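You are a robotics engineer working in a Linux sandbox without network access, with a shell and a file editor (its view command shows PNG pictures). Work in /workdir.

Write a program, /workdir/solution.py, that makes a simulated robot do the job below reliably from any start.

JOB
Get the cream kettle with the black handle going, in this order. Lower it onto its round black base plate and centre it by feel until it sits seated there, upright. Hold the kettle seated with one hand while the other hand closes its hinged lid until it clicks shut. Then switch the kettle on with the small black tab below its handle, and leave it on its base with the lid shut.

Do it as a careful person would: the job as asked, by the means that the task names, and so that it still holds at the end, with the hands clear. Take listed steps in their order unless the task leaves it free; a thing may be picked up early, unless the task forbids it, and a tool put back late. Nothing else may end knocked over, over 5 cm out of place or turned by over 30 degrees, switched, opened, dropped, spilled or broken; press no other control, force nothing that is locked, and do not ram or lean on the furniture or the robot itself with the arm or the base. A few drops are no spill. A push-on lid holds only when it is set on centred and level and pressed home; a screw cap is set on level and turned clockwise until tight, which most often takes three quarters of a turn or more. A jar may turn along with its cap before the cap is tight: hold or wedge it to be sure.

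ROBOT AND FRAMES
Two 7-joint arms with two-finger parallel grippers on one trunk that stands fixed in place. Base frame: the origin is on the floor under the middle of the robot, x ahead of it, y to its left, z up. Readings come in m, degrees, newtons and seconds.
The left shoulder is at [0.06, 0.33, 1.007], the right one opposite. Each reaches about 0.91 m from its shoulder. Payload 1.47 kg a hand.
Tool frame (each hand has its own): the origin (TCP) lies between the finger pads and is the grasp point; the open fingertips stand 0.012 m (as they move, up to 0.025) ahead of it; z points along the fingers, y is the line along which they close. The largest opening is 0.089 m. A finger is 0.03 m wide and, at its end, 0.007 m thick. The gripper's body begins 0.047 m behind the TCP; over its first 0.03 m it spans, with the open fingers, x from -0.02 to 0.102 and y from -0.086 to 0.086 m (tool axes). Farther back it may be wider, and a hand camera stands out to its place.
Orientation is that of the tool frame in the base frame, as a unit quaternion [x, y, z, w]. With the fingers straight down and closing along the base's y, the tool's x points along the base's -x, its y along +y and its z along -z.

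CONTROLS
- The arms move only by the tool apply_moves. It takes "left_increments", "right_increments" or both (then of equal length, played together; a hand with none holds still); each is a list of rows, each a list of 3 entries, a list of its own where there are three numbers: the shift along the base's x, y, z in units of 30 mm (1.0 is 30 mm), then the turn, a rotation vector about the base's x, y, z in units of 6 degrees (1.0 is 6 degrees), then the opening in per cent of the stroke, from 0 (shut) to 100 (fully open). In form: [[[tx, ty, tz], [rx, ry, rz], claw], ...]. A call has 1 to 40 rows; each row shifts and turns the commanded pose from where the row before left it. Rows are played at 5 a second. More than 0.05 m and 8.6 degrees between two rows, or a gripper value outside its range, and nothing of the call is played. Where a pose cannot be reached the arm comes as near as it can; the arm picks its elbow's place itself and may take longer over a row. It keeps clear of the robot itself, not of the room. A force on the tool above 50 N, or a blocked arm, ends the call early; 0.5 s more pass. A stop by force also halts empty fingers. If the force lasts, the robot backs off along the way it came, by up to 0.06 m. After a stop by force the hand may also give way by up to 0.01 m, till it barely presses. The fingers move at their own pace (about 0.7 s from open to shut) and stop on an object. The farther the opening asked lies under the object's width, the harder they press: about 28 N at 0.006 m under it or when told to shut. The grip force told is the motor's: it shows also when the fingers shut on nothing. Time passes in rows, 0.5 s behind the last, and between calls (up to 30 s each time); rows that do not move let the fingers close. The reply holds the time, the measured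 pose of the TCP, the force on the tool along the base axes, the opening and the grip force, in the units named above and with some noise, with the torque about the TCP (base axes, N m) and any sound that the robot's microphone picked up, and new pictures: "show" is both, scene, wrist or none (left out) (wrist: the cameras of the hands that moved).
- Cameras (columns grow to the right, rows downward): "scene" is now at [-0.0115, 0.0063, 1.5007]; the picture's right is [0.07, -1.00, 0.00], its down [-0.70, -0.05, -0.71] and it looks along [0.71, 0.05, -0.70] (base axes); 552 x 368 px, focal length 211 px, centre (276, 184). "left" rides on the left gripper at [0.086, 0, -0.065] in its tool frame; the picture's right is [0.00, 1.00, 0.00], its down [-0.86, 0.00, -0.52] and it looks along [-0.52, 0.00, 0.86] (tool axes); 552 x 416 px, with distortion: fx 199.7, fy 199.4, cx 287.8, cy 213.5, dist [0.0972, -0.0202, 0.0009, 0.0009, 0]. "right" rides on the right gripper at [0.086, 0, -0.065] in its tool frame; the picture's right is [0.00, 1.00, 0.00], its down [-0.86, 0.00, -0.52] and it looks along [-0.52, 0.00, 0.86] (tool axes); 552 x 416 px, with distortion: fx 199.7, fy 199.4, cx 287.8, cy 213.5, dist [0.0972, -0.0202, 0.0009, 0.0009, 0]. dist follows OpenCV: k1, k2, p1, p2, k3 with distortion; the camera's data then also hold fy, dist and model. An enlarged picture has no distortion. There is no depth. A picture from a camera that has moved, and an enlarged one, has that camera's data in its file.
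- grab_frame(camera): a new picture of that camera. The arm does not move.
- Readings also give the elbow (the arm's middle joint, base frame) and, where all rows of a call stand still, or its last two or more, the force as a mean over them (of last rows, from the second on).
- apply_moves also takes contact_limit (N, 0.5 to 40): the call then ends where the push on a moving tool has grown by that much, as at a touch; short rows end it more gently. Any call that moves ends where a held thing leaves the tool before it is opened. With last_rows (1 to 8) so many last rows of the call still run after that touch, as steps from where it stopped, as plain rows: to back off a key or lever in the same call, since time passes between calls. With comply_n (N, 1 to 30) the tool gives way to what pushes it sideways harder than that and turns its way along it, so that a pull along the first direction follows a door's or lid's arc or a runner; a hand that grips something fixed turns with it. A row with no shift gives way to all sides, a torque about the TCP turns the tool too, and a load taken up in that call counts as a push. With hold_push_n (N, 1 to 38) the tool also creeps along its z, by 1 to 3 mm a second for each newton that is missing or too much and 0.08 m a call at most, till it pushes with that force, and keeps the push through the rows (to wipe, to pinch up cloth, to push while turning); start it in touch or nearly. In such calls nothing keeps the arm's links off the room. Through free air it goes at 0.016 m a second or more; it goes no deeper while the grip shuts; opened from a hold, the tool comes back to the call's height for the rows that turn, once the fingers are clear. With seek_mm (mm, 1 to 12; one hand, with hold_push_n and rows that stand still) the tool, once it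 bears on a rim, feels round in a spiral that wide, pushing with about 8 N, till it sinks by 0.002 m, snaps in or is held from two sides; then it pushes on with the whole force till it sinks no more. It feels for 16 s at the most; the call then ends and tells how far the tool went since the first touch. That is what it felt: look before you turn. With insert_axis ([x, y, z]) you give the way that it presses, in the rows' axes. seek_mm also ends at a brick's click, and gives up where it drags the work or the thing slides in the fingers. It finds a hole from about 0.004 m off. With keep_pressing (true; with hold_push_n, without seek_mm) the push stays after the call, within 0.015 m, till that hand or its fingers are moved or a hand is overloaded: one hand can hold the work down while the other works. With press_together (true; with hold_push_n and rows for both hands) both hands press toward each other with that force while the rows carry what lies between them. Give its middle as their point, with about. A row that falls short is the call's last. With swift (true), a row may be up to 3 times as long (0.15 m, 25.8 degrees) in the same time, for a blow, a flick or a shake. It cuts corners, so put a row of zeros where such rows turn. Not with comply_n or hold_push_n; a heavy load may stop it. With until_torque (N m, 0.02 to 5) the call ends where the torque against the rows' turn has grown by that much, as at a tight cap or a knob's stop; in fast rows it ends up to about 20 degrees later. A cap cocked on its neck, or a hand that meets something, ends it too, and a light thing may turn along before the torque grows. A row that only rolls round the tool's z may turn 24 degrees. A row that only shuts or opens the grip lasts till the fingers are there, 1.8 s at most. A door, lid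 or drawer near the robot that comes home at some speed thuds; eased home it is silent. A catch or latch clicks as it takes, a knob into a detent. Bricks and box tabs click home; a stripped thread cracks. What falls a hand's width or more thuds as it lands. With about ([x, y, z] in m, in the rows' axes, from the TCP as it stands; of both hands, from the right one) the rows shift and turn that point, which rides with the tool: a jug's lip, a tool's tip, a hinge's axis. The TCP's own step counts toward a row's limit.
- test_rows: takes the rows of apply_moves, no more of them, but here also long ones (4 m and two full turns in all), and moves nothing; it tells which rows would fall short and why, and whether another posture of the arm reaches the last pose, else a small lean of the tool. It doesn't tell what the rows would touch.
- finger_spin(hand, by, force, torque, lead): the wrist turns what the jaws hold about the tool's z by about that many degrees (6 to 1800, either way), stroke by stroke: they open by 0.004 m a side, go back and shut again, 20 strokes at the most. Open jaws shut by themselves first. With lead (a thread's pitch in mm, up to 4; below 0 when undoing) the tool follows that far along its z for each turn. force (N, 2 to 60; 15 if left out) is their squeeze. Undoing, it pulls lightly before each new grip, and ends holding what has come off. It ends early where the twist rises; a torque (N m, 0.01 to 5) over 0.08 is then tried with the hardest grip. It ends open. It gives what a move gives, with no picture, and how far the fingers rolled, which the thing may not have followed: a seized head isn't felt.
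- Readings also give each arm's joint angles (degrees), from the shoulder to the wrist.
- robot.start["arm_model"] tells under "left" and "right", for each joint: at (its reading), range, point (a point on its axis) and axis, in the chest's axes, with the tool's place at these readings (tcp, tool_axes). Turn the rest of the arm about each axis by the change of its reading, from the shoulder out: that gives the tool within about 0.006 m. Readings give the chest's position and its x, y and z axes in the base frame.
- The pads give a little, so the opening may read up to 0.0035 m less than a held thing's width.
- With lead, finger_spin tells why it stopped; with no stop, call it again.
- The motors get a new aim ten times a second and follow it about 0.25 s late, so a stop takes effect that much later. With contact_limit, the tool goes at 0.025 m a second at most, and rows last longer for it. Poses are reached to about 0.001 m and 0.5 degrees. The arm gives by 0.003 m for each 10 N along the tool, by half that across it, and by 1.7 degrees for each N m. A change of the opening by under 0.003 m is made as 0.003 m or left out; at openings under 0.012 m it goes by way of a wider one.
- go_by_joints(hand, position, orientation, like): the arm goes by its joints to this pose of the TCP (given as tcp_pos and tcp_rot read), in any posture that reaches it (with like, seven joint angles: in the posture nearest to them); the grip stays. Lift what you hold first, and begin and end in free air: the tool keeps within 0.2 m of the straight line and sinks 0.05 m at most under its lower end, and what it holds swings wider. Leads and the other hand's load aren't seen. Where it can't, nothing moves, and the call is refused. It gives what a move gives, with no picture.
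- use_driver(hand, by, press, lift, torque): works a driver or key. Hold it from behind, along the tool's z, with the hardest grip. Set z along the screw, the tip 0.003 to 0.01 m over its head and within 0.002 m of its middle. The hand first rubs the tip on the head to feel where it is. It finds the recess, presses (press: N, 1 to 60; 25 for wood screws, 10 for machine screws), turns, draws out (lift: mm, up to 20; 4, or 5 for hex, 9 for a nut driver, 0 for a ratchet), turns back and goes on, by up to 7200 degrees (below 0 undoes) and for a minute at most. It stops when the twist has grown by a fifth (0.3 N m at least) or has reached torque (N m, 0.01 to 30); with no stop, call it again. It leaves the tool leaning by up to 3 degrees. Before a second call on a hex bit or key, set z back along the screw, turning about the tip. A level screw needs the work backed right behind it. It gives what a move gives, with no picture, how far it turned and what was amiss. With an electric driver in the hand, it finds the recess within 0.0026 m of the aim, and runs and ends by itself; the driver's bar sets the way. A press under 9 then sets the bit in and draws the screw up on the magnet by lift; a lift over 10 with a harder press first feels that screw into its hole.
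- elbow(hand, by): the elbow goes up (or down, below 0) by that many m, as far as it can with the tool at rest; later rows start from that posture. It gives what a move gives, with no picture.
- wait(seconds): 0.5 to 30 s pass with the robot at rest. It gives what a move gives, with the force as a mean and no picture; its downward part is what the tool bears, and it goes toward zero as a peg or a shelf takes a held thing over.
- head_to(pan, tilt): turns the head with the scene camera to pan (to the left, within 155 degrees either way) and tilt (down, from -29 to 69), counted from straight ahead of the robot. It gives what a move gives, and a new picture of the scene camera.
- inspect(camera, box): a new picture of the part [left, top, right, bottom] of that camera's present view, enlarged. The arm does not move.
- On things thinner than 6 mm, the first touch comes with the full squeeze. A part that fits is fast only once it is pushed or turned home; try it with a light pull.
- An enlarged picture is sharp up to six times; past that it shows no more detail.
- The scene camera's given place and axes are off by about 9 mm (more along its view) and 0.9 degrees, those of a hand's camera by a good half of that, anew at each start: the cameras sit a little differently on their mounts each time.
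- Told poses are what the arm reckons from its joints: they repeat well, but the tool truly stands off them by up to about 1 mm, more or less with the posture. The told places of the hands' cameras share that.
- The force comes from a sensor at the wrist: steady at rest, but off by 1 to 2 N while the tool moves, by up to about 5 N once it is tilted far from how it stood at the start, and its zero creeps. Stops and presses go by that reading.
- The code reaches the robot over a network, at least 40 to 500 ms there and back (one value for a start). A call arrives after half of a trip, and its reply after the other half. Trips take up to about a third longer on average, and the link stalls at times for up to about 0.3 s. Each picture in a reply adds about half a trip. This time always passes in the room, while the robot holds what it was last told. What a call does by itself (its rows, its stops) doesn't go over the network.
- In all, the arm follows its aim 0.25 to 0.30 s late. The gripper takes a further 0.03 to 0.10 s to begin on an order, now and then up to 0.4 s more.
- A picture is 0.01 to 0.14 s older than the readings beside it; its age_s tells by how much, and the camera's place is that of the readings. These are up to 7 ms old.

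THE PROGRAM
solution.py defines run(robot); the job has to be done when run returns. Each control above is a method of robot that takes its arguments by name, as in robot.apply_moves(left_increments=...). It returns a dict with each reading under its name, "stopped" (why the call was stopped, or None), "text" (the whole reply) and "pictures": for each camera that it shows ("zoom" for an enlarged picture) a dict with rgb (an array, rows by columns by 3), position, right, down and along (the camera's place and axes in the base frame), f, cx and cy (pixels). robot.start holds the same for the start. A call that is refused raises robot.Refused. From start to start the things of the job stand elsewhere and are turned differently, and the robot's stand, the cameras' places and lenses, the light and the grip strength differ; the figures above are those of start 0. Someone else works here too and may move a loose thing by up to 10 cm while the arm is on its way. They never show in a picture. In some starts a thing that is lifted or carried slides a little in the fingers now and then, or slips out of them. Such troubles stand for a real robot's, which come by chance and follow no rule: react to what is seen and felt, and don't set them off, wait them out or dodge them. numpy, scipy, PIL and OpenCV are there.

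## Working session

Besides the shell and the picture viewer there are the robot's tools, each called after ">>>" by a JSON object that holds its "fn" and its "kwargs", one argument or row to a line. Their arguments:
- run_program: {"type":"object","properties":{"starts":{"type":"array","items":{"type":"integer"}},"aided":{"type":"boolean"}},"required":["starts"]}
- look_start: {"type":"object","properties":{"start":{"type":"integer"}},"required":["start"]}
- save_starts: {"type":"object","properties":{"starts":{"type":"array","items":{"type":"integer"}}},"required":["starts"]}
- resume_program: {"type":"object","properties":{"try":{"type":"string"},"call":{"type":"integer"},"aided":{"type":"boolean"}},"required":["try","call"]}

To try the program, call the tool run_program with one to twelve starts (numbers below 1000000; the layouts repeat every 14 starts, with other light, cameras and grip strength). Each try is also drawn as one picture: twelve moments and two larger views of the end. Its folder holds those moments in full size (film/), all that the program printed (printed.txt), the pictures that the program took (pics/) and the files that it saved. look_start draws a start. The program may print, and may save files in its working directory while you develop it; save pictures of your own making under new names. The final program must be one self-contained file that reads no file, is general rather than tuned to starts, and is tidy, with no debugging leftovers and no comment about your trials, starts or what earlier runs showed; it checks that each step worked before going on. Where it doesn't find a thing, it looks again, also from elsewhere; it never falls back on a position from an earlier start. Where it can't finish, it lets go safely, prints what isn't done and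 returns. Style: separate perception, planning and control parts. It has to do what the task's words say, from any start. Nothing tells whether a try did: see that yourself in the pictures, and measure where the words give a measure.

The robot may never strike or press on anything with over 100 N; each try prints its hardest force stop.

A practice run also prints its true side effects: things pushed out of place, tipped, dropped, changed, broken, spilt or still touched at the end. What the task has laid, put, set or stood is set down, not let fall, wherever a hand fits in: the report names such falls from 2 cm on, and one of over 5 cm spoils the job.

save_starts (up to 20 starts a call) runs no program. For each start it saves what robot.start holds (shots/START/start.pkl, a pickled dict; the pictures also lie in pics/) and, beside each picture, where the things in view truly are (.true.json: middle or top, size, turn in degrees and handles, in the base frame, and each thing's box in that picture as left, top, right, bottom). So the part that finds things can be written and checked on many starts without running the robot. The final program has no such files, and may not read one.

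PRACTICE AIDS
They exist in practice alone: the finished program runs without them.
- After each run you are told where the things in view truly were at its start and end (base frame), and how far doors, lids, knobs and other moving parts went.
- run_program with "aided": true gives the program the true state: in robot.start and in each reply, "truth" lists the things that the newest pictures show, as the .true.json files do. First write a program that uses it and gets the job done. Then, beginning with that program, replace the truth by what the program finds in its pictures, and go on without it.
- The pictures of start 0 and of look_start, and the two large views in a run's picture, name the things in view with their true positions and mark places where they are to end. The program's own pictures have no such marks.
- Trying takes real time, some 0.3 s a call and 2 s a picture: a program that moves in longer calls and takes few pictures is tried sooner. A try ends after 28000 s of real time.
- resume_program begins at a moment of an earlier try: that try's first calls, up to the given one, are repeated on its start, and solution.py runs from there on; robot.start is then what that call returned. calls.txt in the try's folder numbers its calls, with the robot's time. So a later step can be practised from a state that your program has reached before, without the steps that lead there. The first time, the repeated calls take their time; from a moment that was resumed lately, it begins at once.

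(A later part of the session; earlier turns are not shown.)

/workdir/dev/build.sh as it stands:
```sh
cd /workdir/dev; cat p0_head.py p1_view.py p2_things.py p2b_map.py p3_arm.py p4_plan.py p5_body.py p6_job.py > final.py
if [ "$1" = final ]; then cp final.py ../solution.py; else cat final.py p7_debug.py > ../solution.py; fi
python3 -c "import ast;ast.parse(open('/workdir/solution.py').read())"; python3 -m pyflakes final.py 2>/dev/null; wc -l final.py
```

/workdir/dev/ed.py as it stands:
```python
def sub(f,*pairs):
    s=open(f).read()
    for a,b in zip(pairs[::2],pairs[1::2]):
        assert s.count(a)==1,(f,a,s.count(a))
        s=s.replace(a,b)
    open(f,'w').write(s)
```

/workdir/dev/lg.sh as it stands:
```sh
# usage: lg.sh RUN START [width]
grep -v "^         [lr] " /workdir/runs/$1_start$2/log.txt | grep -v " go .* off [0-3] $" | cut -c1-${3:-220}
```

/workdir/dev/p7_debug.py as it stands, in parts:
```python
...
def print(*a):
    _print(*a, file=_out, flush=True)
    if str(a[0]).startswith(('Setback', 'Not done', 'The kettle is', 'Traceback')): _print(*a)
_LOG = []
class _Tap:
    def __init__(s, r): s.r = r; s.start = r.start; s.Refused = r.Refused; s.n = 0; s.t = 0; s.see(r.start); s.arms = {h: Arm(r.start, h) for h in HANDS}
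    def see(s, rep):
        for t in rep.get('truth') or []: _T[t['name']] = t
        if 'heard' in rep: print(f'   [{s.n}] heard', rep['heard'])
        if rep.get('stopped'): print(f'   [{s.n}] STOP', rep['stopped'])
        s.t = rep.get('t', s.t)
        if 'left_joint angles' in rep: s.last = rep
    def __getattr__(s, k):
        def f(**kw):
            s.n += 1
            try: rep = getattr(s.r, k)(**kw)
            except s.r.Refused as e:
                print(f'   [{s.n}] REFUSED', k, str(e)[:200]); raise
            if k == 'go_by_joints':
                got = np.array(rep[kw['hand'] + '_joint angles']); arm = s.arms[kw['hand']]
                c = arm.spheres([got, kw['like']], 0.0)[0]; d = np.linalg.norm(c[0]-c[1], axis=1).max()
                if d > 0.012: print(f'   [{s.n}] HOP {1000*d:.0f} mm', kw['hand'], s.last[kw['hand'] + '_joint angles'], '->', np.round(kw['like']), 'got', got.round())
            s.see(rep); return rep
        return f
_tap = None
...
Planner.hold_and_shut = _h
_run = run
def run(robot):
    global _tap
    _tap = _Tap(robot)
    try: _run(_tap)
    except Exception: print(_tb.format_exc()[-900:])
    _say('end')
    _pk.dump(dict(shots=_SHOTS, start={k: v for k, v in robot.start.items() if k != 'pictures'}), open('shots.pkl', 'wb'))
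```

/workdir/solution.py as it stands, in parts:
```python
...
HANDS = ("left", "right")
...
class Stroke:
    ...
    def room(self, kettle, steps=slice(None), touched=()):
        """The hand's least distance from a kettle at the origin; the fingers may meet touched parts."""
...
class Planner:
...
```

>>> {"fn": "run_program", "kwargs": {
  "starts": [1009,5237,20402,73541,150006,333343,481219,640820,777785,912348]
}}

```text
start 1009: the program ran to its end; ended at 621 s after 409 calls; force stops 0; side effects: none; picture: runs/032_start1009/film.png
truly, at the start (base frame, m): kettle middle [0.56, -0.17, 0.958], turned -43.0 degrees; kettle base top [0.622, -0.51, 0.877], turned 54.0 degrees; kettle lid middle [0.577, -0.185, 1.116], turned to 82.0 degrees (shut 0.0, open 82.0); kettle switch middle [0.512, -0.257, 0.882], turned to 0.0 degrees (shut 0.0, open 14.0)
truly, at the end (base frame, m): kettle middle [0.615, -0.481, 0.974], turned 103.0 degrees; kettle lid middle [0.621, -0.509, 1.075], turned to -0.0 degrees (shut 0.0, open 82.0); kettle switch middle [0.703, -0.437, 0.889], turned to 14.0 degrees (shut 0.0, open 14.0)
truly, parts that move: kettle lid turns from 0 (shut) to 82 (open) degrees: 82 at the start, 0 to 82 on the way, -0 at the end; kettle switch turns from 0 (shut) to 14 (open) degrees: 0 at the start, 0 to 14 on the way, 14 at the end; microwave power dial turns from 0 (shut) to 180 (open) degrees: 180 at the start, 180 to 180 on the way, 180 at the end; microwave timer dial turns from 0 (shut) to 300 (open) degrees: 0 at the start, 0 to 0 on the way, 0 at the end; coffee machine lid turns from 0 (shut) to 100 (open) degrees: -0 at the start, -0 to -0 on the way, -0 at the end; microwave door turns from 0 (shut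) to 100 (open) degrees: 0 at the start, 0 to 0 on the way, 0 at the end; microwave turntable turns from 0 (shut) to 90 (open) degrees: 0 at the start, 0 to 0 on the way, 0 at the end; coffee machine switch turns from -7 (shut) to 7 (open) degrees: -7 at the start, -7 to -7 on the way, -7 at the end
Setback: the right arm was stopped (right hand): the arm was blocked (forearm on something outside).
Setback: the arms have no room to press the switch.
Setback: the kettle and its base were not both found.
The kettle is on its base, shut and switched on.

start 5237: the program ran to its end; ended at 459 s after 290 calls; force stops 0; side effects: none; picture: runs/032_start5237/film.png
truly, at the start (base frame, m): kettle middle [0.56, -0.17, 0.958], turned -43.0 degrees; kettle base top [0.622, -0.51, 0.877], turned 54.0 degrees; kettle lid middle [0.577, -0.185, 1.116], turned to 82.0 degrees (shut 0.0, open 82.0); kettle switch middle [0.512, -0.257, 0.882], turned to 0.0 degrees (shut 0.0, open 14.0); microwave power dial middle [0.733, -0.059, 1.054], turned to 180.0 degrees (shut 0.0, open 180.0); microwave timer dial middle [0.733, -0.059, 0.957], turned to 0.0 degrees (shut 0.0, open 300.0)
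truly, at the end (base frame, m): kettle middle [0.616, -0.482, 0.974], turned 102.0 degrees; kettle lid middle [0.621, -0.509, 1.075], turned to -0.0 degrees (shut 0.0, open 82.0); kettle switch middle [0.704, -0.439, 0.889], turned to 14.0 degrees (shut 0.0, open 14.0)
truly, parts that move: kettle lid turns from 0 (shut) to 82 (open) degrees: 82 at the start, -0 to 82 on the way, -0 at the end; kettle switch turns from 0 (shut) to 14 (open) degrees: 0 at the start, 0 to 14 on the way, 14 at the end; microwave power dial turns from 0 (shut) to 180 (open) degrees: 180 at the start, 180 to 180 on the way, 180 at the end; microwave timer dial turns from 0 (shut) to 300 (open) degrees: 0 at the start, 0 to 0 on the way, 0 at the end; coffee machine lid turns from 0 (shut) to 100 (open) degrees: -0 at the start, -0 to -0 on the way, -0 at the end; microwave door turns from 0 (shut) to 100 (open) degrees: 0 at the start, 0 to 0 on the way, 0 at the end; microwave turntable turns from 0 (shut) to 90 (open) degrees: 0 at the start, 0 to 0 on the way, 0 at the end; coffee machine switch turns from -7 (shut) to 7 (open) degrees: -7 at the start, -7 to -7 on the way, -7 at the end
The kettle is on its base, shut and switched on.

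start 20402: the program ran to its end; ended at 332 s after 209 calls; force stops 0; side effects: none; picture: runs/032_start20402/film.png
truly, at the start (base frame, m): kettle middle [0.492, 0.017, 0.958], turned -84.0 degrees; kettle base top [0.586, 0.257, 0.877], turned 96.0 degrees; kettle lid middle [0.494, -0.005, 1.116], turned to 82.0 degrees (shut 0.0, open 82.0); kettle switch middle [0.398, -0.018, 0.882], turned to 0.0 degrees (shut 0.0, open 14.0); microwave power dial middle [0.51, 0.427, 1.054], turned to 180.0 degrees (shut 0.0, open 180.0); coffee machine lid middle [0.758, -0.219, 1.166], turned to -0.0 degrees (shut 0.0, open 100.0); microwave timer dial middle [0.51, 0.427, 0.957], turned to 0.0 degrees (shut 0.0, open 300.0); tea towel middle [0.478, -0.271, 0.863], its own corners [[0.402, -0.381, 0.861], [0.409, -0.382, 0.863], [0.408, -0.374, 0.864], [0.405, -0.372, 0.866]], 27% lying open; coffee jug middle [0.691, -0.22, 0.966], turned 180.0 degrees
truly, at the end (base frame, m): kettle middle [0.593, 0.225, 0.974], turned -80.0 degrees; kettle lid middle [0.588, 0.253, 1.075], turned to -0.0 degrees (shut 0.0, open 82.0); kettle switch middle [0.503, 0.185, 0.889], turned to 14.0 degrees (shut 0.0, open 14.0); microwave power dial middle [0.51, 0.427, 1.054], turned to 180.0 degrees (shut 0.0, open 180.0)
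truly, parts that move: kettle lid turns from 0 (shut) to 82 (open) degrees: 82 at the start, -0 to 82 on the way, -0 at the end; kettle switch turns from 0 (shut) to 14 (open) degrees: 0 at the start, 0 to 14 on the way, 14 at the end; microwave power dial turns from 0 (shut) to 180 (open) degrees: 180 at the start, 180 to 180 on the way, 180 at the end; coffee machine lid turns from 0 (shut) to 100 (open) degrees: -0 at the start, -0 to -0 on the way, -0 at the end; microwave timer dial turns from 0 (shut) to 300 (open) degrees: 0 at the start, 0 to 0 on the way, 0 at the end; microwave door turns from 0 (shut) to 100 (open) degrees: 0 at the start, 0 to 0 on the way, 0 at the end; coffee machine switch turns from -7 (shut) to 7 (open) degrees: -7 at the start, -7 to -7 on the way, -7 at the end
The kettle is on its base, shut and switched on.

start 73541: the program ran to its end; ended at 305 s after 210 calls; force stops 0; side effects: none; picture: runs/032_start73541/film.png
truly, at the start (base frame, m): kettle middle [0.442, 0.014, 0.958], turned -65.0 degrees; kettle base top [0.743, 0.02, 0.877], turned 60.0 degrees; kettle lid middle [0.452, -0.005, 1.116], turned to 82.0 degrees (shut 0.0, open 82.0); kettle switch middle [0.365, -0.048, 0.882], turned to 0.0 degrees (shut 0.0, open 14.0); coffee machine lid middle [0.758, -0.219, 1.166], turned to -0.0 degrees (shut 0.0, open 100.0); tea towel middle [0.478, -0.271, 0.863], its own corners [[0.402, -0.381, 0.861], [0.409, -0.382, 0.863], [0.408, -0.374, 0.864], [0.405, -0.372, 0.866]], 27% lying open; microwave power dial middle [0.51, 0.427, 1.054], turned to 180.0 degrees (shut 0.0, open 180.0); coffee jug middle [0.691, -0.22, 0.966], turned 180.0 degrees
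truly, at the end (base frame, m): kettle middle [0.719, -0.002, 0.974], turned -134.0 degrees; kettle lid middle [0.739, 0.018, 1.075], turned to -0.0 degrees (shut 0.0, open 82.0); kettle switch middle [0.634, 0.048, 0.889], turned to 14.0 degrees (shut 0.0, open 14.0); microwave power dial middle [0.51, 0.427, 1.054], turned to 180.0 degrees (shut 0.0, open 180.0)
truly, parts that move: kettle lid turns from 0 (shut) to 82 (open) degrees: 82 at the start, -0 to 82 on the way, -0 at the end; kettle switch turns from 0 (shut) to 14 (open) degrees: 0 at the start, 0 to 14 on the way, 14 at the end; coffee machine lid turns from 0 (shut) to 100 (open) degrees: -0 at the start, -0 to -0 on the way, -0 at the end; microwave power dial turns from 0 (shut) to 180 (open) degrees: 180 at the start, 180 to 180 on the way, 180 at the end; microwave timer dial turns from 0 (shut) to 300 (open) degrees: 0 at the start, 0 to 0 on the way, 0 at the end; coffee machine switch turns from -7 (shut) to 7 (open) degrees: -7 at the start, -7 to -7 on the way, -7 at the end
The kettle is on its base, shut and switched on.

start 150006: the program ran to its end; ended at 371 s after 221 calls; force stops 0; side effects: none; picture: runs/032_start150006/film.png
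truly, at the start (base frame, m): kettle middle [0.397, 0.073, 0.958], turned -59.0 degrees; kettle base top [0.648, 0.144, 0.877], turned -14.0 degrees; kettle lid middle [0.409, 0.054, 1.116], turned to 82.0 degrees (shut 0.0, open 82.0); kettle switch middle [0.326, 0.003, 0.882], turned to 0.0 degrees (shut 0.0, open 14.0); microwave power dial middle [0.461, 0.476, 1.054], turned to 180.0 degrees (shut 0.0, open 180.0); coffee machine lid middle [0.708, -0.17, 1.166], turned to -0.0 degrees (shut 0.0, open 100.0); microwave timer dial middle [0.461, 0.476, 0.957], turned to 0.0 degrees (shut 0.0, open 300.0); tea towel middle [0.428, -0.221, 0.863], its own corners [[0.352, -0.331, 0.861], [0.359, -0.332, 0.863], [0.358, -0.324, 0.864], [0.355, -0.322, 0.866]], 27% lying open
truly, at the end (base frame, m): kettle middle [0.64, 0.113, 0.974], turned -103.0 degrees; kettle lid middle [0.647, 0.14, 1.075], turned to -0.0 degrees (shut 0.0, open 82.0); kettle switch middle [0.542, 0.111, 0.889], turned to 14.0 degrees (shut 0.0, open 14.0); microwave power dial middle [0.461, 0.476, 1.054], turned to 180.0 degrees (shut 0.0, open 180.0)
truly, parts that move: kettle lid turns from 0 (shut) to 82 (open) degrees: 82 at the start, -0 to 82 on the way, -0 at the end; kettle switch turns from 0 (shut) to 14 (open) degrees: 0 at the start, 0 to 14 on the way, 14 at the end; microwave power dial turns from 0 (shut) to 180 (open) degrees: 180 at the start, 180 to 180 on the way, 180 at the end; coffee machine lid turns from 0 (shut) to 100 (open) degrees: -0 at the start, -0 to -0 on the way, -0 at the end; microwave timer dial turns from 0 (shut) to 300 (open) degrees: 0 at the start, 0 to 0 on the way, 0 at the end; coffee machine switch turns from -7 (shut) to 7 (open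) degrees: -7 at the start, -7 to -7 on the way, -7 at the end; microwave door turns from 0 (shut) to 100 (open) degrees: 0 at the start, 0 to 0 on the way, 0 at the end
The kettle is on its base, shut and switched on.

start 333343: the program ran to its end; ended at 466 s after 288 calls; force stops 0; side effects: none; picture: runs/032_start333343/film.png
truly, at the start (base frame, m): kettle middle [0.484, -0.044, 0.958], turned 6.0 degrees; kettle base top [0.666, 0.26, 0.877], turned 102.0 degrees; kettle lid middle [0.506, -0.041, 1.116], turned to 82.0 degrees (shut 0.0, open 82.0); kettle switch middle [0.519, -0.137, 0.882], turned to 0.0 degrees (shut 0.0, open 14.0); coffee machine lid middle [0.758, -0.219, 1.166], turned to -0.0 degrees (shut 0.0, open 100.0); tea towel middle [0.478, -0.271, 0.863], its own corners [[0.402, -0.381, 0.861], [0.409, -0.382, 0.863], [0.408, -0.374, 0.864], [0.405, -0.372, 0.866]], 27% lying open; microwave power dial middle [0.51, 0.427, 1.054], turned to 180.0 degrees (shut 0.0, open 180.0); coffee jug middle [0.691, -0.22, 0.966], turned 180.0 degrees
truly, at the end (base frame, m): kettle middle [0.685, 0.233, 0.974], turned -53.0 degrees; kettle lid middle [0.669, 0.255, 1.075], turned to -0.0 degrees (shut 0.0, open 82.0); kettle switch middle [0.623, 0.156, 0.889], turned to 14.0 degrees (shut 0.0, open 14.0); microwave power dial middle [0.51, 0.427, 1.054], turned to 180.0 degrees (shut 0.0, open 180.0)
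truly, parts that move: kettle lid turns from 0 (shut) to 82 (open) degrees: 82 at the start, -0 to 82 on the way, -0 at the end; kettle switch turns from 0 (shut) to 14 (open) degrees: 0 at the start, 0 to 14 on the way, 14 at the end; coffee machine lid turns from 0 (shut) to 100 (open) degrees: -0 at the start, -0 to -0 on the way, -0 at the end; microwave power dial turns from 0 (shut) to 180 (open) degrees: 180 at the start, 180 to 180 on the way, 180 at the end; microwave timer dial turns from 0 (shut) to 300 (open) degrees: 0 at the start, 0 to 0 on the way, 0 at the end; coffee machine switch turns from -7 (shut) to 7 (open) degrees: -7 at the start, -7 to -7 on the way, -7 at the end; microwave door turns from 0 (shut) to 100 (open) degrees: 0 at the start, 0 to 0 on the way, 0 at the end
Setback: the right hand was stopped in row 3 (right hand): the force on the tool changed by as much as was asked.
Setback: the right hand was stopped in row 3 (right hand): the force on the tool changed by as much as was asked.
The kettle is on its base, shut and switched on.

start 481219: the program ran to its end; ended at 526 s after 311 calls; force stops 0; side effects: none; picture: runs/032_start481219/film.png
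truly, at the start (base frame, m): kettle middle [0.496, 0.174, 0.958], turned 81.0 degrees; kettle base top [0.799, 0.039, 0.877], turned -177.0 degrees; kettle lid middle [0.499, 0.196, 1.116], turned to 82.0 degrees (shut 0.0, open 82.0); microwave power dial middle [0.511, 0.376, 1.054], turned to 180.0 degrees (shut 0.0, open 180.0); microwave timer dial middle [0.511, 0.376, 0.957], turned to 0.0 degrees (shut 0.0, open 300.0)
truly, at the end (base frame, m): kettle middle [0.779, 0.016, 0.974], turned -133.0 degrees; kettle lid middle [0.798, 0.036, 1.075], turned to -0.0 degrees (shut 0.0, open 82.0); kettle switch middle [0.693, 0.064, 0.889], turned to 14.0 degrees (shut 0.0, open 14.0); microwave power dial middle [0.511, 0.376, 1.054], turned to 180.0 degrees (shut 0.0, open 180.0)
truly, parts that move: kettle lid turns from 0 (shut) to 82 (open) degrees: 82 at the start, -0 to 82 on the way, -0 at the end; microwave power dial turns from 0 (shut) to 180 (open) degrees: 180 at the start, 180 to 180 on the way, 180 at the end; microwave timer dial turns from 0 (shut) to 300 (open) degrees: 0 at the start, 0 to 0 on the way, 0 at the end; coffee machine lid turns from 0 (shut) to 100 (open) degrees: -0 at the start, -0 to -0 on the way, -0 at the end; kettle switch turns from 0 (shut) to 14 (open) degrees: 0 at the start, 0 to 14 on the way, 14 at the end; microwave door turns from 0 (shut) to 100 (open) degrees: 0 at the start, 0 to 0 on the way, 0 at the end; microwave turntable turns from 0 (shut) to 90 (open) degrees: 0 at the start, 0 to 0 on the way, 0 at the end; coffee machine switch turns from -7 (shut) to 7 (open) degrees: -7 at the start, -7 to -7 on the way, -7 at the end
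The kettle is on its base, shut and switched on.

start 640820: the program ran to its end; ended at 356 s after 224 calls; force stops 0; side effects: none; picture: runs/032_start640820/film.png
truly, at the start (base frame, m): kettle middle [0.437, 0.159, 0.958], turned -79.0 degrees; kettle base top [0.748, 0.076, 0.877], turned 156.0 degrees; kettle lid middle [0.441, 0.138, 1.116], turned to 82.0 degrees (shut 0.0, open 82.0); kettle switch middle [0.346, 0.118, 0.882], turned to 0.0 degrees (shut 0.0, open 14.0); microwave power dial middle [0.46, 0.427, 1.054], turned to 180.0 degrees (shut 0.0, open 180.0); microwave timer dial middle [0.46, 0.427, 0.957], turned to 0.0 degrees (shut 0.0, open 300.0); coffee machine lid middle [0.708, -0.219, 1.166], turned to -0.0 degrees (shut 0.0, open 100.0); tea towel middle [0.428, -0.271, 0.863], its own corners [[0.352, -0.381, 0.861], [0.359, -0.382, 0.863], [0.358, -0.374, 0.864], [0.355, -0.372, 0.866]], 27% lying open; mug middle [0.43, -0.52, 0.907], turned -10.0 degrees
truly, at the end (base frame, m): kettle middle [0.733, 0.047, 0.974], turned -118.0 degrees; kettle lid middle [0.747, 0.072, 1.075], turned to -0.0 degrees (shut 0.0, open 82.0); kettle switch middle [0.638, 0.071, 0.889], turned to 14.0 degrees (shut 0.0, open 14.0); microwave power dial middle [0.46, 0.427, 1.054], turned to 180.0 degrees (shut 0.0, open 180.0)
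truly, parts that move: kettle lid turns from 0 (shut) to 82 (open) degrees: 82 at the start, -0 to 82 on the way, -0 at the end; kettle switch turns from 0 (shut) to 14 (open) degrees: 0 at the start, 0 to 14 on the way, 14 at the end; microwave power dial turns from 0 (shut) to 180 (open) degrees: 180 at the start, 180 to 180 on the way, 180 at the end; microwave timer dial turns from 0 (shut) to 300 (open) degrees: 0 at the start, 0 to 0 on the way, 0 at the end; coffee machine lid turns from 0 (shut) to 100 (open) degrees: -0 at the start, -0 to -0 on the way, -0 at the end; coffee machine switch turns from -7 (shut) to 7 (open) degrees: -7 at the start, -7 to -7 on the way, -7 at the end
The kettle is on its base, shut and switched on.

start 777785: the program ran to its end; ended at 548 s after 285 calls; force stops 0; side effects: none; picture: runs/032_start777785/film.png
truly, at the start (base frame, m): kettle middle [0.56, -0.17, 0.958], turned -43.0 degrees; kettle base top [0.622, -0.51, 0.877], turned 54.0 degrees; kettle lid middle [0.577, -0.185, 1.116], turned to 82.0 degrees (shut 0.0, open 82.0); kettle switch middle [0.512, -0.257, 0.882], turned to 0.0 degrees (shut 0.0, open 14.0)
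truly, at the end (base frame, m): kettle middle [0.616, -0.481, 0.974], turned 103.0 degrees; kettle lid middle [0.621, -0.508, 1.075], turned to -0.0 degrees (shut 0.0, open 82.0); kettle switch middle [0.704, -0.437, 0.889], turned to 14.0 degrees (shut 0.0, open 14.0)
truly, parts that move: kettle lid turns from 0 (shut) to 82 (open) degrees: 82 at the start, -0 to 82 on the way, -0 at the end; kettle switch turns from 0 (shut) to 14 (open) degrees: 0 at the start, 0 to 14 on the way, 14 at the end; microwave power dial turns from 0 (shut) to 180 (open) degrees: 180 at the start, 180 to 180 on the way, 180 at the end; microwave timer dial turns from 0 (shut) to 300 (open) degrees: 0 at the start, 0 to 0 on the way, 0 at the end; coffee machine lid turns from 0 (shut) to 100 (open) degrees: -0 at the start, -0 to -0 on the way, -0 at the end; coffee machine switch turns from -7 (shut) to 7 (open) degrees: -7 at the start, -7 to -7 on the way, -7 at the end; microwave door turns from 0 (shut) to 100 (open) degrees: 0 at the start, 0 to 0 on the way, 0 at the end; microwave turntable turns from 0 (shut) to 90 (open) degrees: 0 at the start, 0 to 0 on the way, 0 at the end
The kettle is on its base, shut and switched on.

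start 912348: the program ran to its end; ended at 343 s after 220 calls; force stops 0; side effects: none; picture: runs/032_start912348/film.png
truly, at the start (base frame, m): kettle middle [0.397, 0.073, 0.958], turned -59.0 degrees; kettle base top [0.648, 0.144, 0.877], turned -14.0 degrees; kettle lid middle [0.409, 0.054, 1.116], turned to 82.0 degrees (shut 0.0, open 82.0); kettle switch middle [0.326, 0.003, 0.882], turned to 0.0 degrees (shut 0.0, open 14.0); microwave power dial middle [0.461, 0.476, 1.054], turned to 180.0 degrees (shut 0.0, open 180.0); microwave timer dial middle [0.461, 0.476, 0.957], turned to 0.0 degrees (shut 0.0, open 300.0); coffee machine lid middle [0.708, -0.17, 1.166], turned to -0.0 degrees (shut 0.0, open 100.0); tea towel middle [0.428, -0.221, 0.863], its own corners [[0.352, -0.331, 0.861], [0.359, -0.332, 0.863], [0.358, -0.324, 0.864], [0.355, -0.322, 0.866]], 27% lying open
truly, at the end (base frame, m): kettle middle [0.641, 0.114, 0.974], turned -103.0 degrees; kettle lid middle [0.648, 0.141, 1.075], turned to -0.0 degrees (shut 0.0, open 82.0); kettle switch middle [0.542, 0.113, 0.889], turned to 14.0 degrees (shut 0.0, open 14.0); microwave power dial middle [0.461, 0.476, 1.054], turned to 180.0 degrees (shut 0.0, open 180.0)
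truly, parts that move: kettle lid turns from 0 (shut) to 82 (open) degrees: 82 at the start, -0 to 82 on the way, -0 at the end; kettle switch turns from 0 (shut) to 14 (open) degrees: 0 at the start, 0 to 14 on the way, 14 at the end; microwave power dial turns from 0 (shut) to 180 (open) degrees: 180 at the start, 180 to 180 on the way, 180 at the end; microwave timer dial turns from 0 (shut) to 300 (open) degrees: 0 at the start, 0 to 0 on the way, 0 at the end; coffee machine lid turns from 0 (shut) to 100 (open) degrees: -0 at the start, -0 to -0 on the way, -0 at the end; coffee machine switch turns from -7 (shut) to 7 (open) degrees: -7 at the start, -7 to -7 on the way, -7 at the end
The kettle is on its base, shut and switched on.
```

```bash
cd /workdir/runs/032_start1009; ls; ls film pics | head -60 | tr '\n' ' '; echo; cat printed.txt; awk '{printf "%s:%s:%s  ", $1,$2,substr($4,1,5)}' calls.txt | fold -w 4000 | cut -c1-9000 | tr -s ' ' | sed 's/go_by/g/g; s/apply/a/g; s/grab_/p/g; s/inspe/i/g; s/head_/h/g' | tr ' ' '\n' | awk -F: '{if($3!=l){printf "%s@%d:%s ", $1,$2,$3}; l=$3}'; echo; head -5 calls.txt
```

```text
calls.txt
film
film.png
pics
printed.txt
solution.py
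film: 00_0s.png 01_32s.png 02_105s.png 03_141s.png 04_173s.png 05_229s.png 06_301s.png 07_405s.png 08_482s.png 09_498s.png 10_576s.png 11_621s.png  pics: 000_left.json 000_left.png 000_right.json 000_right.png 000_scene.json 000_scene.png 008_scene.json 008_scene.png 014_left.json 014_left.png 020_left.json 020_left.png 025_left.json 025_left.png 034_right.json 034_right.png 040_right.json 040_right.png 045_right.json 045_right.png 057_scene.json 057_scene.png 058_right.json 058_right.png 059_zoom.json 059_zoom.png 060_zoom.json 060_zoom.png 062_scene.json 062_scene.png 063_right.json 063_right.png 064_zoom.json 064_zoom.png 065_zoom.json 065_zoom.png 069_scene.json 069_scene.png 070_right.json 070_right.png 071_zoom.json 071_zoom.png 082_scene.json 082_scene.png 083_right.json 
Setback: the right arm was stopped (right hand): the arm was blocked (forearm on something outside).
Setback: the arms have no room to press the switch.
Setback: the kettle and its base were not both found.
The kettle is on its base, shut and switched on.
1@1:g 7@9:h 8@11:g 11@15:wait 12@15:p 13@16:g 16@21:wait 17@21:p 18@23:g 20@27:wait 21@27:p 22@29:g 27@38:wait 28@38:p 29@40:g 32@45:wait 33@45:p 34@47:g 36@50:wait 37@50:p 38@53:g 42@91:a 43@92:g 47@97:h 48@97:p 49@97:i 51@98:g 52@99:h 53@100:p 54@100:i 56@101:g 59@105:h 60@105:p 61@105:i 62@106:a 70@123:h 71@123:p 72@123:i 73@126:h 74@126:p 75@126:i 76@128:a 77@129:g 95@153:h 96@153:i 97@155:h 98@155:i 99@156:a 100@158:g 102@160:h 103@160:p 104@160:i 106@162:g 107@163:h 108@163:p 109@163:i 110@164:g 118@176:h 119@176:p 120@176:i 121@177:a 126@192:h 127@192:p 128@192:i 129@195:a 138@229:g 142@235:h 143@235:p 145@235:i 147@237:a 148@238:wait 149@239:a 157@250:h 158@250:p 160@250:i 162@252:wait 163@255:a 164@257:g 171@269:a 172@270:g 174@272:h 175@273:p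 176@273:i 178@274:g 180@276:h 181@276:p 182@276:i 184@278:g 185@279:h 186@279:p 187@279:i 188@280:a 192@288:g 195@301:a 196@302:wait 197@303:a 213@325:g 222@340:h 223@342:g 227@348:wait 228@348:p 229@350:g 232@355:wait 233@355:p 234@357:g 236@360:wait 237@360:p 238@362:g 243@371:wait 244@371:p 245@373:g @0: 247@377:g 248@378:wait 249@378:p 250@380:g 252@383:wait 253@383:p 254@385:g 257@405:h 258@406:g 261@410:wait 262@410:p 263@411:g 266@416:wait 267@416:p 268@419:g 270@422:wait 271@422:p 272@424:g 277@434:wait 278@434:p 279@437:g 282@441:wait 283@442:p 284@444:g 286@447:wait 287@447:p 288@449:g 292@474:a 293@476:g 297@481:h 298@481:p 299@481:i 300@483:g 302@485:h 303@485:p 304@485:i 305@487:g 312@496:h 313@496:p 314@496:i 315@497:a 316@498:h 317@498:p 318@498:i 319@499:a 324@514:h 325@514:p 326@514:i 327@516:a 336@529:g 340@534:h 341@534:p 343@534:i 345@536:a 346@537:wait 347@539:a 355@549:h 356@549:p 358@549:i 360@551:wait 361@554:a 363@561:g 375@576:h 376@576:p 377@576:i 378@577:a 380@582:wait 381@583:a 390@595:wait 391@596:a 399@608:g 408@620:h 409@621:i @0: 
1 1.1 s go_by_joints
2 2.4 s go_by_joints
3 4.3 s go_by_joints
4 5.5 s go_by_joints
5 6.7 s go_by_joints
```

View /workdir/runs/032_start1009/film.png

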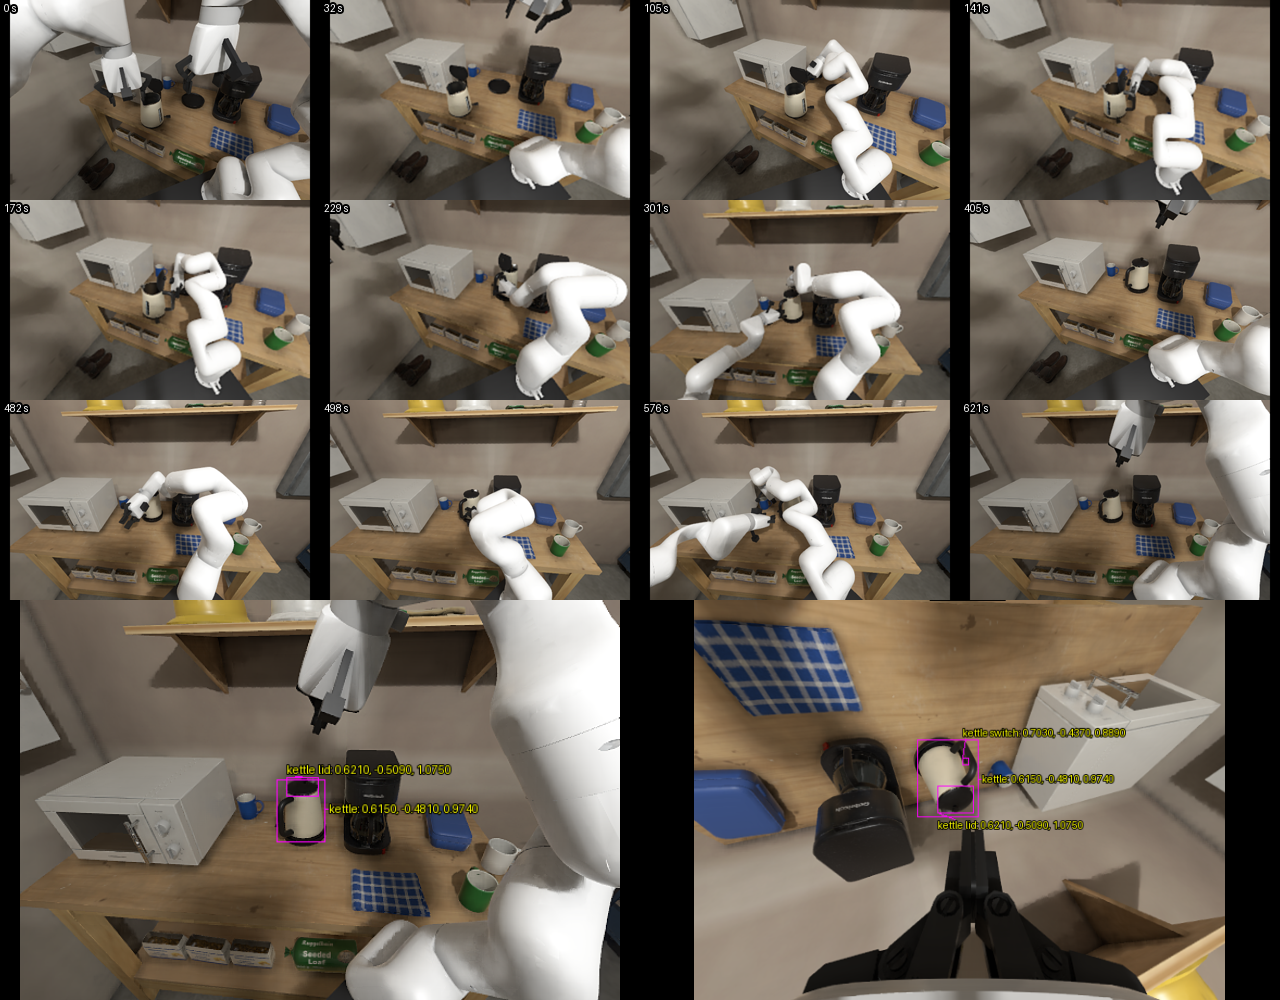

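```bash
cd /workdir/dev; cp ../solution.py final_v032.py; mkdir -p bak032; cp p*.py bak032/; sed -n 76,95p ../runs/032_start1009/calls.txt | tr '\n' ';'; echo; grep -n -v "^[0-9]" ../runs/032_start1009/calls.txt | cut -c1-200; python3 - <<'EOF'
from ed import sub
sub('p7_debug.py', "            s.see(rep); return rep\n", "            _TRACK.append((s.n, k, kw.get('hand'), kw.get('like'), {h: (rep.get(h + '_joint angles'), rep.get(h + '_opening')) for h in HANDS}, rep.get('stopped')))\n            s.see(rep); return rep\n",
"_LOG = []\n", "_LOG = []; _TRACK = []; _ROOMS = []\n",
"_pk.dump(dict(shots=_SHOTS, ", "_pk.dump(dict(track=_TRACK, rooms=_ROOMS, shots=_SHOTS, ",
"_run = run\n", "_pi = Planner.__init__\ndef _i(self, arms, room):\n    _pi(self, arms, room); _ROOMS.append((_tap.n, {k: (v.astype(np.float32) if k == 'field' else v) for k, v in room.__dict__.items()}))\nPlanner.__init__ = _i\n_run = run\n")
EOF
bash build.sh
```

```text
76 128.5 s apply_moves;77 129.6 s go_by_joints;78 130.6 s go_by_joints;79 131.8 s go_by_joints;80 132.9 s go_by_joints;81 134.0 s go_by_joints;82 135.1 s go_by_joints;83 136.3 s go_by_joints;84 137.6 s go_by_joints;85 138.9 s go_by_joints;86 140.0 s go_by_joints;87 141.2 s go_by_joints;88 142.4 s go_by_joints;89 144.3 s go_by_joints;90 146.2 s go_by_joints;91 148.2 s go_by_joints;92 150.1 s go_by_joints;93 151.3 s go_by_joints;94 152.5 s go_by_joints;95 153.5 s head_to;
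1934 final.py
```

>>> {"fn": "run_program", "kwargs": {
  "starts": [1009,333343]
}}

```text
start 1009: the program ran to its end; ended at 414 s after 256 calls; force stops 0; side effects: none; picture: runs/033_start1009/film.png
truly, at the start (base frame, m): kettle middle [0.56, -0.17, 0.958], turned -43.0 degrees; kettle base top [0.622, -0.51, 0.877], turned 54.0 degrees; kettle lid middle [0.577, -0.185, 1.116], turned to 82.0 degrees (shut 0.0, open 82.0); kettle switch middle [0.512, -0.257, 0.882], turned to 0.0 degrees (shut 0.0, open 14.0)
truly, at the end (base frame, m): kettle middle [0.614, -0.48, 0.974], turned 103.0 degrees; kettle lid middle [0.62, -0.507, 1.075], turned to -0.0 degrees (shut 0.0, open 82.0); kettle switch middle [0.702, -0.436, 0.889], turned to 14.0 degrees (shut 0.0, open 14.0)
truly, parts that move: kettle lid turns from 0 (shut) to 82 (open) degrees: 82 at the start, -0 to 82 on the way, -0 at the end; kettle switch turns from 0 (shut) to 14 (open) degrees: 0 at the start, 0 to 14 on the way, 14 at the end; microwave power dial turns from 0 (shut) to 180 (open) degrees: 180 at the start, 180 to 180 on the way, 180 at the end; microwave timer dial turns from 0 (shut) to 300 (open) degrees: 0 at the start, 0 to 0 on the way, 0 at the end; coffee machine lid turns from 0 (shut) to 100 (open) degrees: -0 at the start, -0 to -0 on the way, -0 at the end; microwave door turns from 0 (shut) to 100 (open) degrees: 0 at the start, 0 to 0 on the way, 0 at the end; microwave turntable turns from 0 (shut) to 90 (open) degrees: 0 at the start, 0 to 0 on the way, 0 at the end; coffee machine switch turns from -7 (shut) to 7 (open) degrees: -7 at the start, -7 to -7 on the way, -7 at the end
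Setback: the right hand was stopped in row 8 (right hand): the force on the tool changed by as much as was asked.
The kettle is on its base, shut and switched on.

start 333343: the program ran to its end; ended at 433 s after 272 calls; force stops 0; side effects: none; picture: runs/033_start333343/film.png
truly, at the start (base frame, m): kettle middle [0.484, -0.044, 0.958], turned 6.0 degrees; kettle base top [0.666, 0.26, 0.877], turned 102.0 degrees; kettle lid middle [0.506, -0.041, 1.116], turned to 82.0 degrees (shut 0.0, open 82.0); kettle switch middle [0.519, -0.137, 0.882], turned to 0.0 degrees (shut 0.0, open 14.0); coffee machine lid middle [0.758, -0.219, 1.166], turned to -0.0 degrees (shut 0.0, open 100.0); tea towel middle [0.478, -0.271, 0.863], its own corners [[0.402, -0.381, 0.861], [0.409, -0.382, 0.863], [0.408, -0.374, 0.864], [0.405, -0.372, 0.866]], 27% lying open; microwave power dial middle [0.51, 0.427, 1.054], turned to 180.0 degrees (shut 0.0, open 180.0); coffee jug middle [0.691, -0.22, 0.966], turned 180.0 degrees
truly, at the end (base frame, m): kettle middle [0.686, 0.231, 0.974], turned -55.0 degrees; kettle lid middle [0.671, 0.254, 1.075], turned to -0.0 degrees (shut 0.0, open 82.0); kettle switch middle [0.622, 0.156, 0.889], turned to 14.0 degrees (shut 0.0, open 14.0); microwave power dial middle [0.51, 0.427, 1.054], turned to 180.0 degrees (shut 0.0, open 180.0)
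truly, parts that move: kettle lid turns from 0 (shut) to 82 (open) degrees: 82 at the start, -0 to 82 on the way, -0 at the end; kettle switch turns from 0 (shut) to 14 (open) degrees: 0 at the start, 0 to 14 on the way, 14 at the end; coffee machine lid turns from 0 (shut) to 100 (open) degrees: -0 at the start, -0 to -0 on the way, -0 at the end; microwave power dial turns from 0 (shut) to 180 (open) degrees: 180 at the start, 180 to 180 on the way, 180 at the end; microwave timer dial turns from 0 (shut) to 300 (open) degrees: 0 at the start, 0 to 0 on the way, 0 at the end; coffee machine switch turns from -7 (shut) to 7 (open) degrees: -7 at the start, -7 to -7 on the way, -7 at the end; microwave door turns from 0 (shut) to 100 (open) degrees: 0 at the start, 0 to 0 on the way, 0 at the end
The kettle is on its base, shut and switched on.
```

```bash
cd /workdir/dev; cat > probe.py <<'EOF'
def run(robot):
    s = robot.start
    print({k: s.get(k) for k in ('t', 'stopped', 'right_joint angles', 'right_tcp_pos', 'right_elbow', 'right_ft_force', 'right_opening')})
    robot.grab_frame(camera='scene'); robot.grab_frame(camera='left'); robot.grab_frame(camera='right')
EOF
cp probe.py ../solution.py; bash lg.sh 033 1009 170 | grep -E "next_carry|STOP|TROUBLE|HOP|slide|enter" | head -24
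```

```text
[41 t60] next_carry right lifts False m 25 -> [ 512.2 -159.5  854.2] -98 (141s)
[67 t120] slide F [-0.2 -0.2 -0.1] 
[70 t121] next_carry right lifts False m 25 -> [ 477.4 -145.   856.8] -176 (35s)
   [83] STOP stopped in row 8 (right hand): the force on the tool changed by as much as was asked; the commanded pose now lies on the row's line, as far along as the tool
[84 t173] slide TROUBLE the right hand was stopped in row 8 (right hand): the force on the tool changed by as much as was asked
[92 t183] next_carry right lifts True m 22 -> [ 623.4 -512.3  871.9] 104 
[117 t208] enter F [0. 0. 0.] T [0.19, 0.07, -0.05] q [ 26.   8. -42. 143.  70. 107. 117.] gap 0.7 
```

>>> {"fn": "resume_program", "kwargs": {
  "try": "032_start1009",
  "call": 89
}}

```text
start 1009: the program ran to its end; ended at 145 s after 3 calls; force stops 0; side effects: none; picture: runs/034_start1009/film.png
truly, at the start (base frame, m): kettle middle [0.56, -0.17, 0.958], turned -43.0 degrees; kettle base top [0.622, -0.51, 0.877], turned 54.0 degrees; kettle lid middle [0.577, -0.185, 1.116], turned to 82.0 degrees (shut 0.0, open 82.0); kettle switch middle [0.512, -0.257, 0.882], turned to 0.0 degrees (shut 0.0, open 14.0)
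truly, at the end (base frame, m): kettle middle [0.48, -0.219, 0.958], turned -130.0 degrees; kettle base top [0.622, -0.51, 0.877], turned 54.0 degrees; kettle lid middle [0.467, -0.236, 1.116], turned to 81.9 degrees (shut 0.0, open 82.0); kettle switch middle [0.391, -0.175, 0.882], turned to 0.0 degrees (shut 0.0, open 14.0); kettle base middle [0.622, -0.51, 0.871], turned 54.0 degrees; tea towel middle [0.218, -0.53, 0.863], its own corners [[0.086, -0.554, 0.861], [0.09, -0.559, 0.863], [0.095, -0.553, 0.864], [0.094, -0.549, 0.866]], 27% lying open; coffee machine middle [0.449, -0.691, 1.007], turned -135.0 degrees; microwave timer dial middle [0.733, -0.059, 0.957], turned to 0.0 degrees (shut 0.0, open 300.0); microwave power dial middle [0.733, -0.059, 1.054], turned to 180.0 degrees (shut 0.0, open 180.0); mug middle [0.871, -0.401, 0.907], turned -135.0 degrees; coffee machine lid middle [0.453, -0.694, 1.166], turned to -0.0 degrees (shut 0.0, open 100.0)
truly, parts that move: kettle lid turns from 0 (shut) to 82 (open) degrees: 82 at the start, 81.8 to 82 on the way, 81.9 at the end; kettle switch turns from 0 (shut) to 14 (open) degrees: 0 at the start, 0 to 0 on the way, 0 at the end; microwave power dial turns from 0 (shut) to 180 (open) degrees: 180 at the start, 180 to 180 on the way, 180 at the end; microwave timer dial turns from 0 (shut) to 300 (open) degrees: 0 at the start, 0 to 0 on the way, 0 at the end; coffee machine lid turns from 0 (shut) to 100 (open) degrees: -0 at the start, -0 to -0 on the way, -0 at the end; microwave door turns from 0 (shut) to 100 (open) degrees: 0 at the start, 0 to 0 on the way, 0 at the end; coffee machine switch turns from -7 (shut) to 7 (open) degrees: -7 at the start, -7 to -7 on the way, -7 at the end
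{'t': 144.3, 'stopped': None, 'right_joint angles': [-15.9, 38.5, 12.1, 68.5, 5.4, 121.6, 76.3], 'right_tcp_pos': [0.5002, -0.3498, 0.9667], 'right_elbow': [0.2769, -0.3801, 1.2039], 'right_ft_force': [0.2, 0.2, -0.3], 'right_opening': 0.0361}
```

>>> {"fn": "resume_program", "kwargs": {
  "try": "032_start1009",
  "call": 90
}}

```text
start 1009: the program ran to its end; ended at 146 s after 3 calls; force stops 0; side effects: none; picture: runs/035_start1009/film.png
truly, at the start (base frame, m): kettle middle [0.56, -0.17, 0.958], turned -43.0 degrees; kettle base top [0.622, -0.51, 0.877], turned 54.0 degrees; kettle lid middle [0.577, -0.185, 1.116], turned to 82.0 degrees (shut 0.0, open 82.0); kettle switch middle [0.512, -0.257, 0.882], turned to 0.0 degrees (shut 0.0, open 14.0)
truly, at the end (base frame, m): kettle middle [0.48, -0.219, 0.958], turned -130.0 degrees; kettle base top [0.622, -0.51, 0.877], turned 54.0 degrees; kettle lid middle [0.467, -0.236, 1.116], turned to 81.9 degrees (shut 0.0, open 82.0); kettle switch middle [0.391, -0.175, 0.882], turned to 0.0 degrees (shut 0.0, open 14.0); kettle base middle [0.622, -0.51, 0.871], turned 54.0 degrees; coffee jug middle [0.406, -0.647, 0.966], turned 135.0 degrees; coffee machine lid middle [0.453, -0.694, 1.166], turned to -0.0 degrees (shut 0.0, open 100.0); coffee machine middle [0.449, -0.691, 1.007], turned -135.0 degrees; mug middle [0.871, -0.401, 0.907], turned -135.0 degrees; tea towel middle [0.218, -0.53, 0.863], its own corners [[0.086, -0.554, 0.861], [0.09, -0.559, 0.863], [0.095, -0.553, 0.864], [0.094, -0.549, 0.866]], 27% lying open; microwave power dial middle [0.733, -0.059, 1.054], turned to 180.0 degrees (shut 0.0, open 180.0); microwave timer dial middle [0.733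, -0.059, 0.957], turned to 0.0 degrees (shut 0.0, open 300.0)
truly, parts that move: kettle lid turns from 0 (shut) to 82 (open) degrees: 82 at the start, 81.9 to 82 on the way, 81.9 at the end; kettle switch turns from 0 (shut) to 14 (open) degrees: 0 at the start, 0 to 0 on the way, 0 at the end; microwave timer dial turns from 0 (shut) to 300 (open) degrees: 0 at the start, 0 to 0 on the way, 0 at the end; microwave power dial turns from 0 (shut) to 180 (open) degrees: 180 at the start, 180 to 180 on the way, 180 at the end; coffee machine lid turns from 0 (shut) to 100 (open) degrees: -0 at the start, -0 to -0 on the way, -0 at the end
{'t': 146.2, 'stopped': None, 'right_joint angles': [-8.8, 21.0, 9.0, 72.8, -24.1, 105.4, 23.4], 'right_tcp_pos': [0.5517, -0.4421, 1.0766], 'right_elbow': [0.2129, -0.3451, 1.2619], 'right_ft_force': [-0.2, 0.0, -0.2], 'right_opening': 0.0361}
```

```bash
cd /workdir/runs; ls 034_start1009 034_start1009/pics; ls -la 032_start1009 | head; sed -n 1,3p 034_start1009/calls.txt; tail -4 034_start1009/calls.txt
```

```text
034_start1009:
calls.txt
film
film.png
pics
printed.txt
solution.py

034_start1009/pics:
109_scene.json
109_scene.png
110_left.json
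110_left.png
111_right.json
111_right.png
total 1584
drwxr-xr-x   4 agent agent    4096 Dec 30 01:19 .
drwxr-xr-x 129 agent agent    4096 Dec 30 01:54 ..
-rw-r--r--   1 agent agent    9357 Jan  1  1970 calls.txt
drwxr-xr-x   2 agent agent    4096 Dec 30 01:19 film
-rw-r--r--   1 agent agent 1479818 Jan  1  1970 film.png
drwxr-xr-x   2 agent agent   12288 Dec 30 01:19 pics
-rw-r--r--   1 agent agent     256 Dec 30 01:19 printed.txt
-rw-r--r--   1 agent agent   95632 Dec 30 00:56 solution.py
1 1.1 s go_by_joints
2 2.4 s go_by_joints
3 4.3 s go_by_joints
89 144.3 s go_by_joints
90 144.4 s grab_frame
91 144.5 s grab_frame
92 144.6 s grab_frame
```

>>> {"fn": "resume_program", "kwargs": {
  "try": "032_start1009",
  "call": 88
}}

```text
start 1009: the program ran to its end; ended at 143 s after 3 calls; force stops 0; side effects: none; picture: runs/036_start1009/film.png
truly, at the start (base frame, m): kettle middle [0.56, -0.17, 0.958], turned -43.0 degrees; kettle base top [0.622, -0.51, 0.877], turned 54.0 degrees; kettle lid middle [0.577, -0.185, 1.116], turned to 82.0 degrees (shut 0.0, open 82.0); kettle switch middle [0.512, -0.257, 0.882], turned to 0.0 degrees (shut 0.0, open 14.0)
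truly, at the end (base frame, m): kettle middle [0.48, -0.219, 0.958], turned -130.0 degrees; kettle base top [0.622, -0.51, 0.877], turned 54.0 degrees; kettle lid middle [0.467, -0.236, 1.116], turned to 81.9 degrees (shut 0.0, open 82.0); kettle switch middle [0.391, -0.175, 0.882], turned to 0.0 degrees (shut 0.0, open 14.0); kettle base middle [0.622, -0.51, 0.871], turned 54.0 degrees; microwave timer dial middle [0.733, -0.059, 0.957], turned to 0.0 degrees (shut 0.0, open 300.0); microwave power dial middle [0.733, -0.059, 1.054], turned to 180.0 degrees (shut 0.0, open 180.0); tea towel middle [0.218, -0.53, 0.863], its own corners [[0.086, -0.554, 0.861], [0.09, -0.559, 0.863], [0.095, -0.553, 0.864], [0.094, -0.549, 0.866]], 27% lying open; mug middle [0.871, -0.401, 0.907], turned -135.0 degrees; coffee machine middle [0.449, -0.691, 1.007], turned -135.0 degrees; coffee machine lid middle [0.453, -0.694, 1.166], turned to -0.0 degrees (shut 0.0, open 100.0)
truly, parts that move: kettle lid turns from 0 (shut) to 82 (open) degrees: 82 at the start, 81.8 to 82 on the way, 81.9 at the end; kettle switch turns from 0 (shut) to 14 (open) degrees: 0 at the start, 0 to 0 on the way, 0 at the end; microwave power dial turns from 0 (shut) to 180 (open) degrees: 180 at the start, 180 to 180 on the way, 180 at the end; microwave timer dial turns from 0 (shut) to 300 (open) degrees: 0 at the start, 0 to 0 on the way, 0 at the end; coffee machine lid turns from 0 (shut) to 100 (open) degrees: -0 at the start, -0 to -0 on the way, -0 at the end; microwave door turns from 0 (shut) to 100 (open) degrees: 0 at the start, 0 to 0 on the way, 0 at the end; coffee machine switch turns from -7 (shut) to 7 (open) degrees: -7 at the start, -7 to -7 on the way, -7 at the end
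{'t': 142.4, 'stopped': 'stopped (right hand): the arm was blocked (forearm on something outside); the commanded pose is now the measured one', 'right_joint angles': [-24.7, 56.0, 17.8, 64.6, 34.0, 137.4, 130.2], 'right_tcp_pos': [0.4839, -0.2968, 0.9701], 'right_elbow': [0.3129, -0.4291, 1.1289], 'right_ft_force': [-0.2, -0.1, -0.2], 'right_opening': 0.0361}
```

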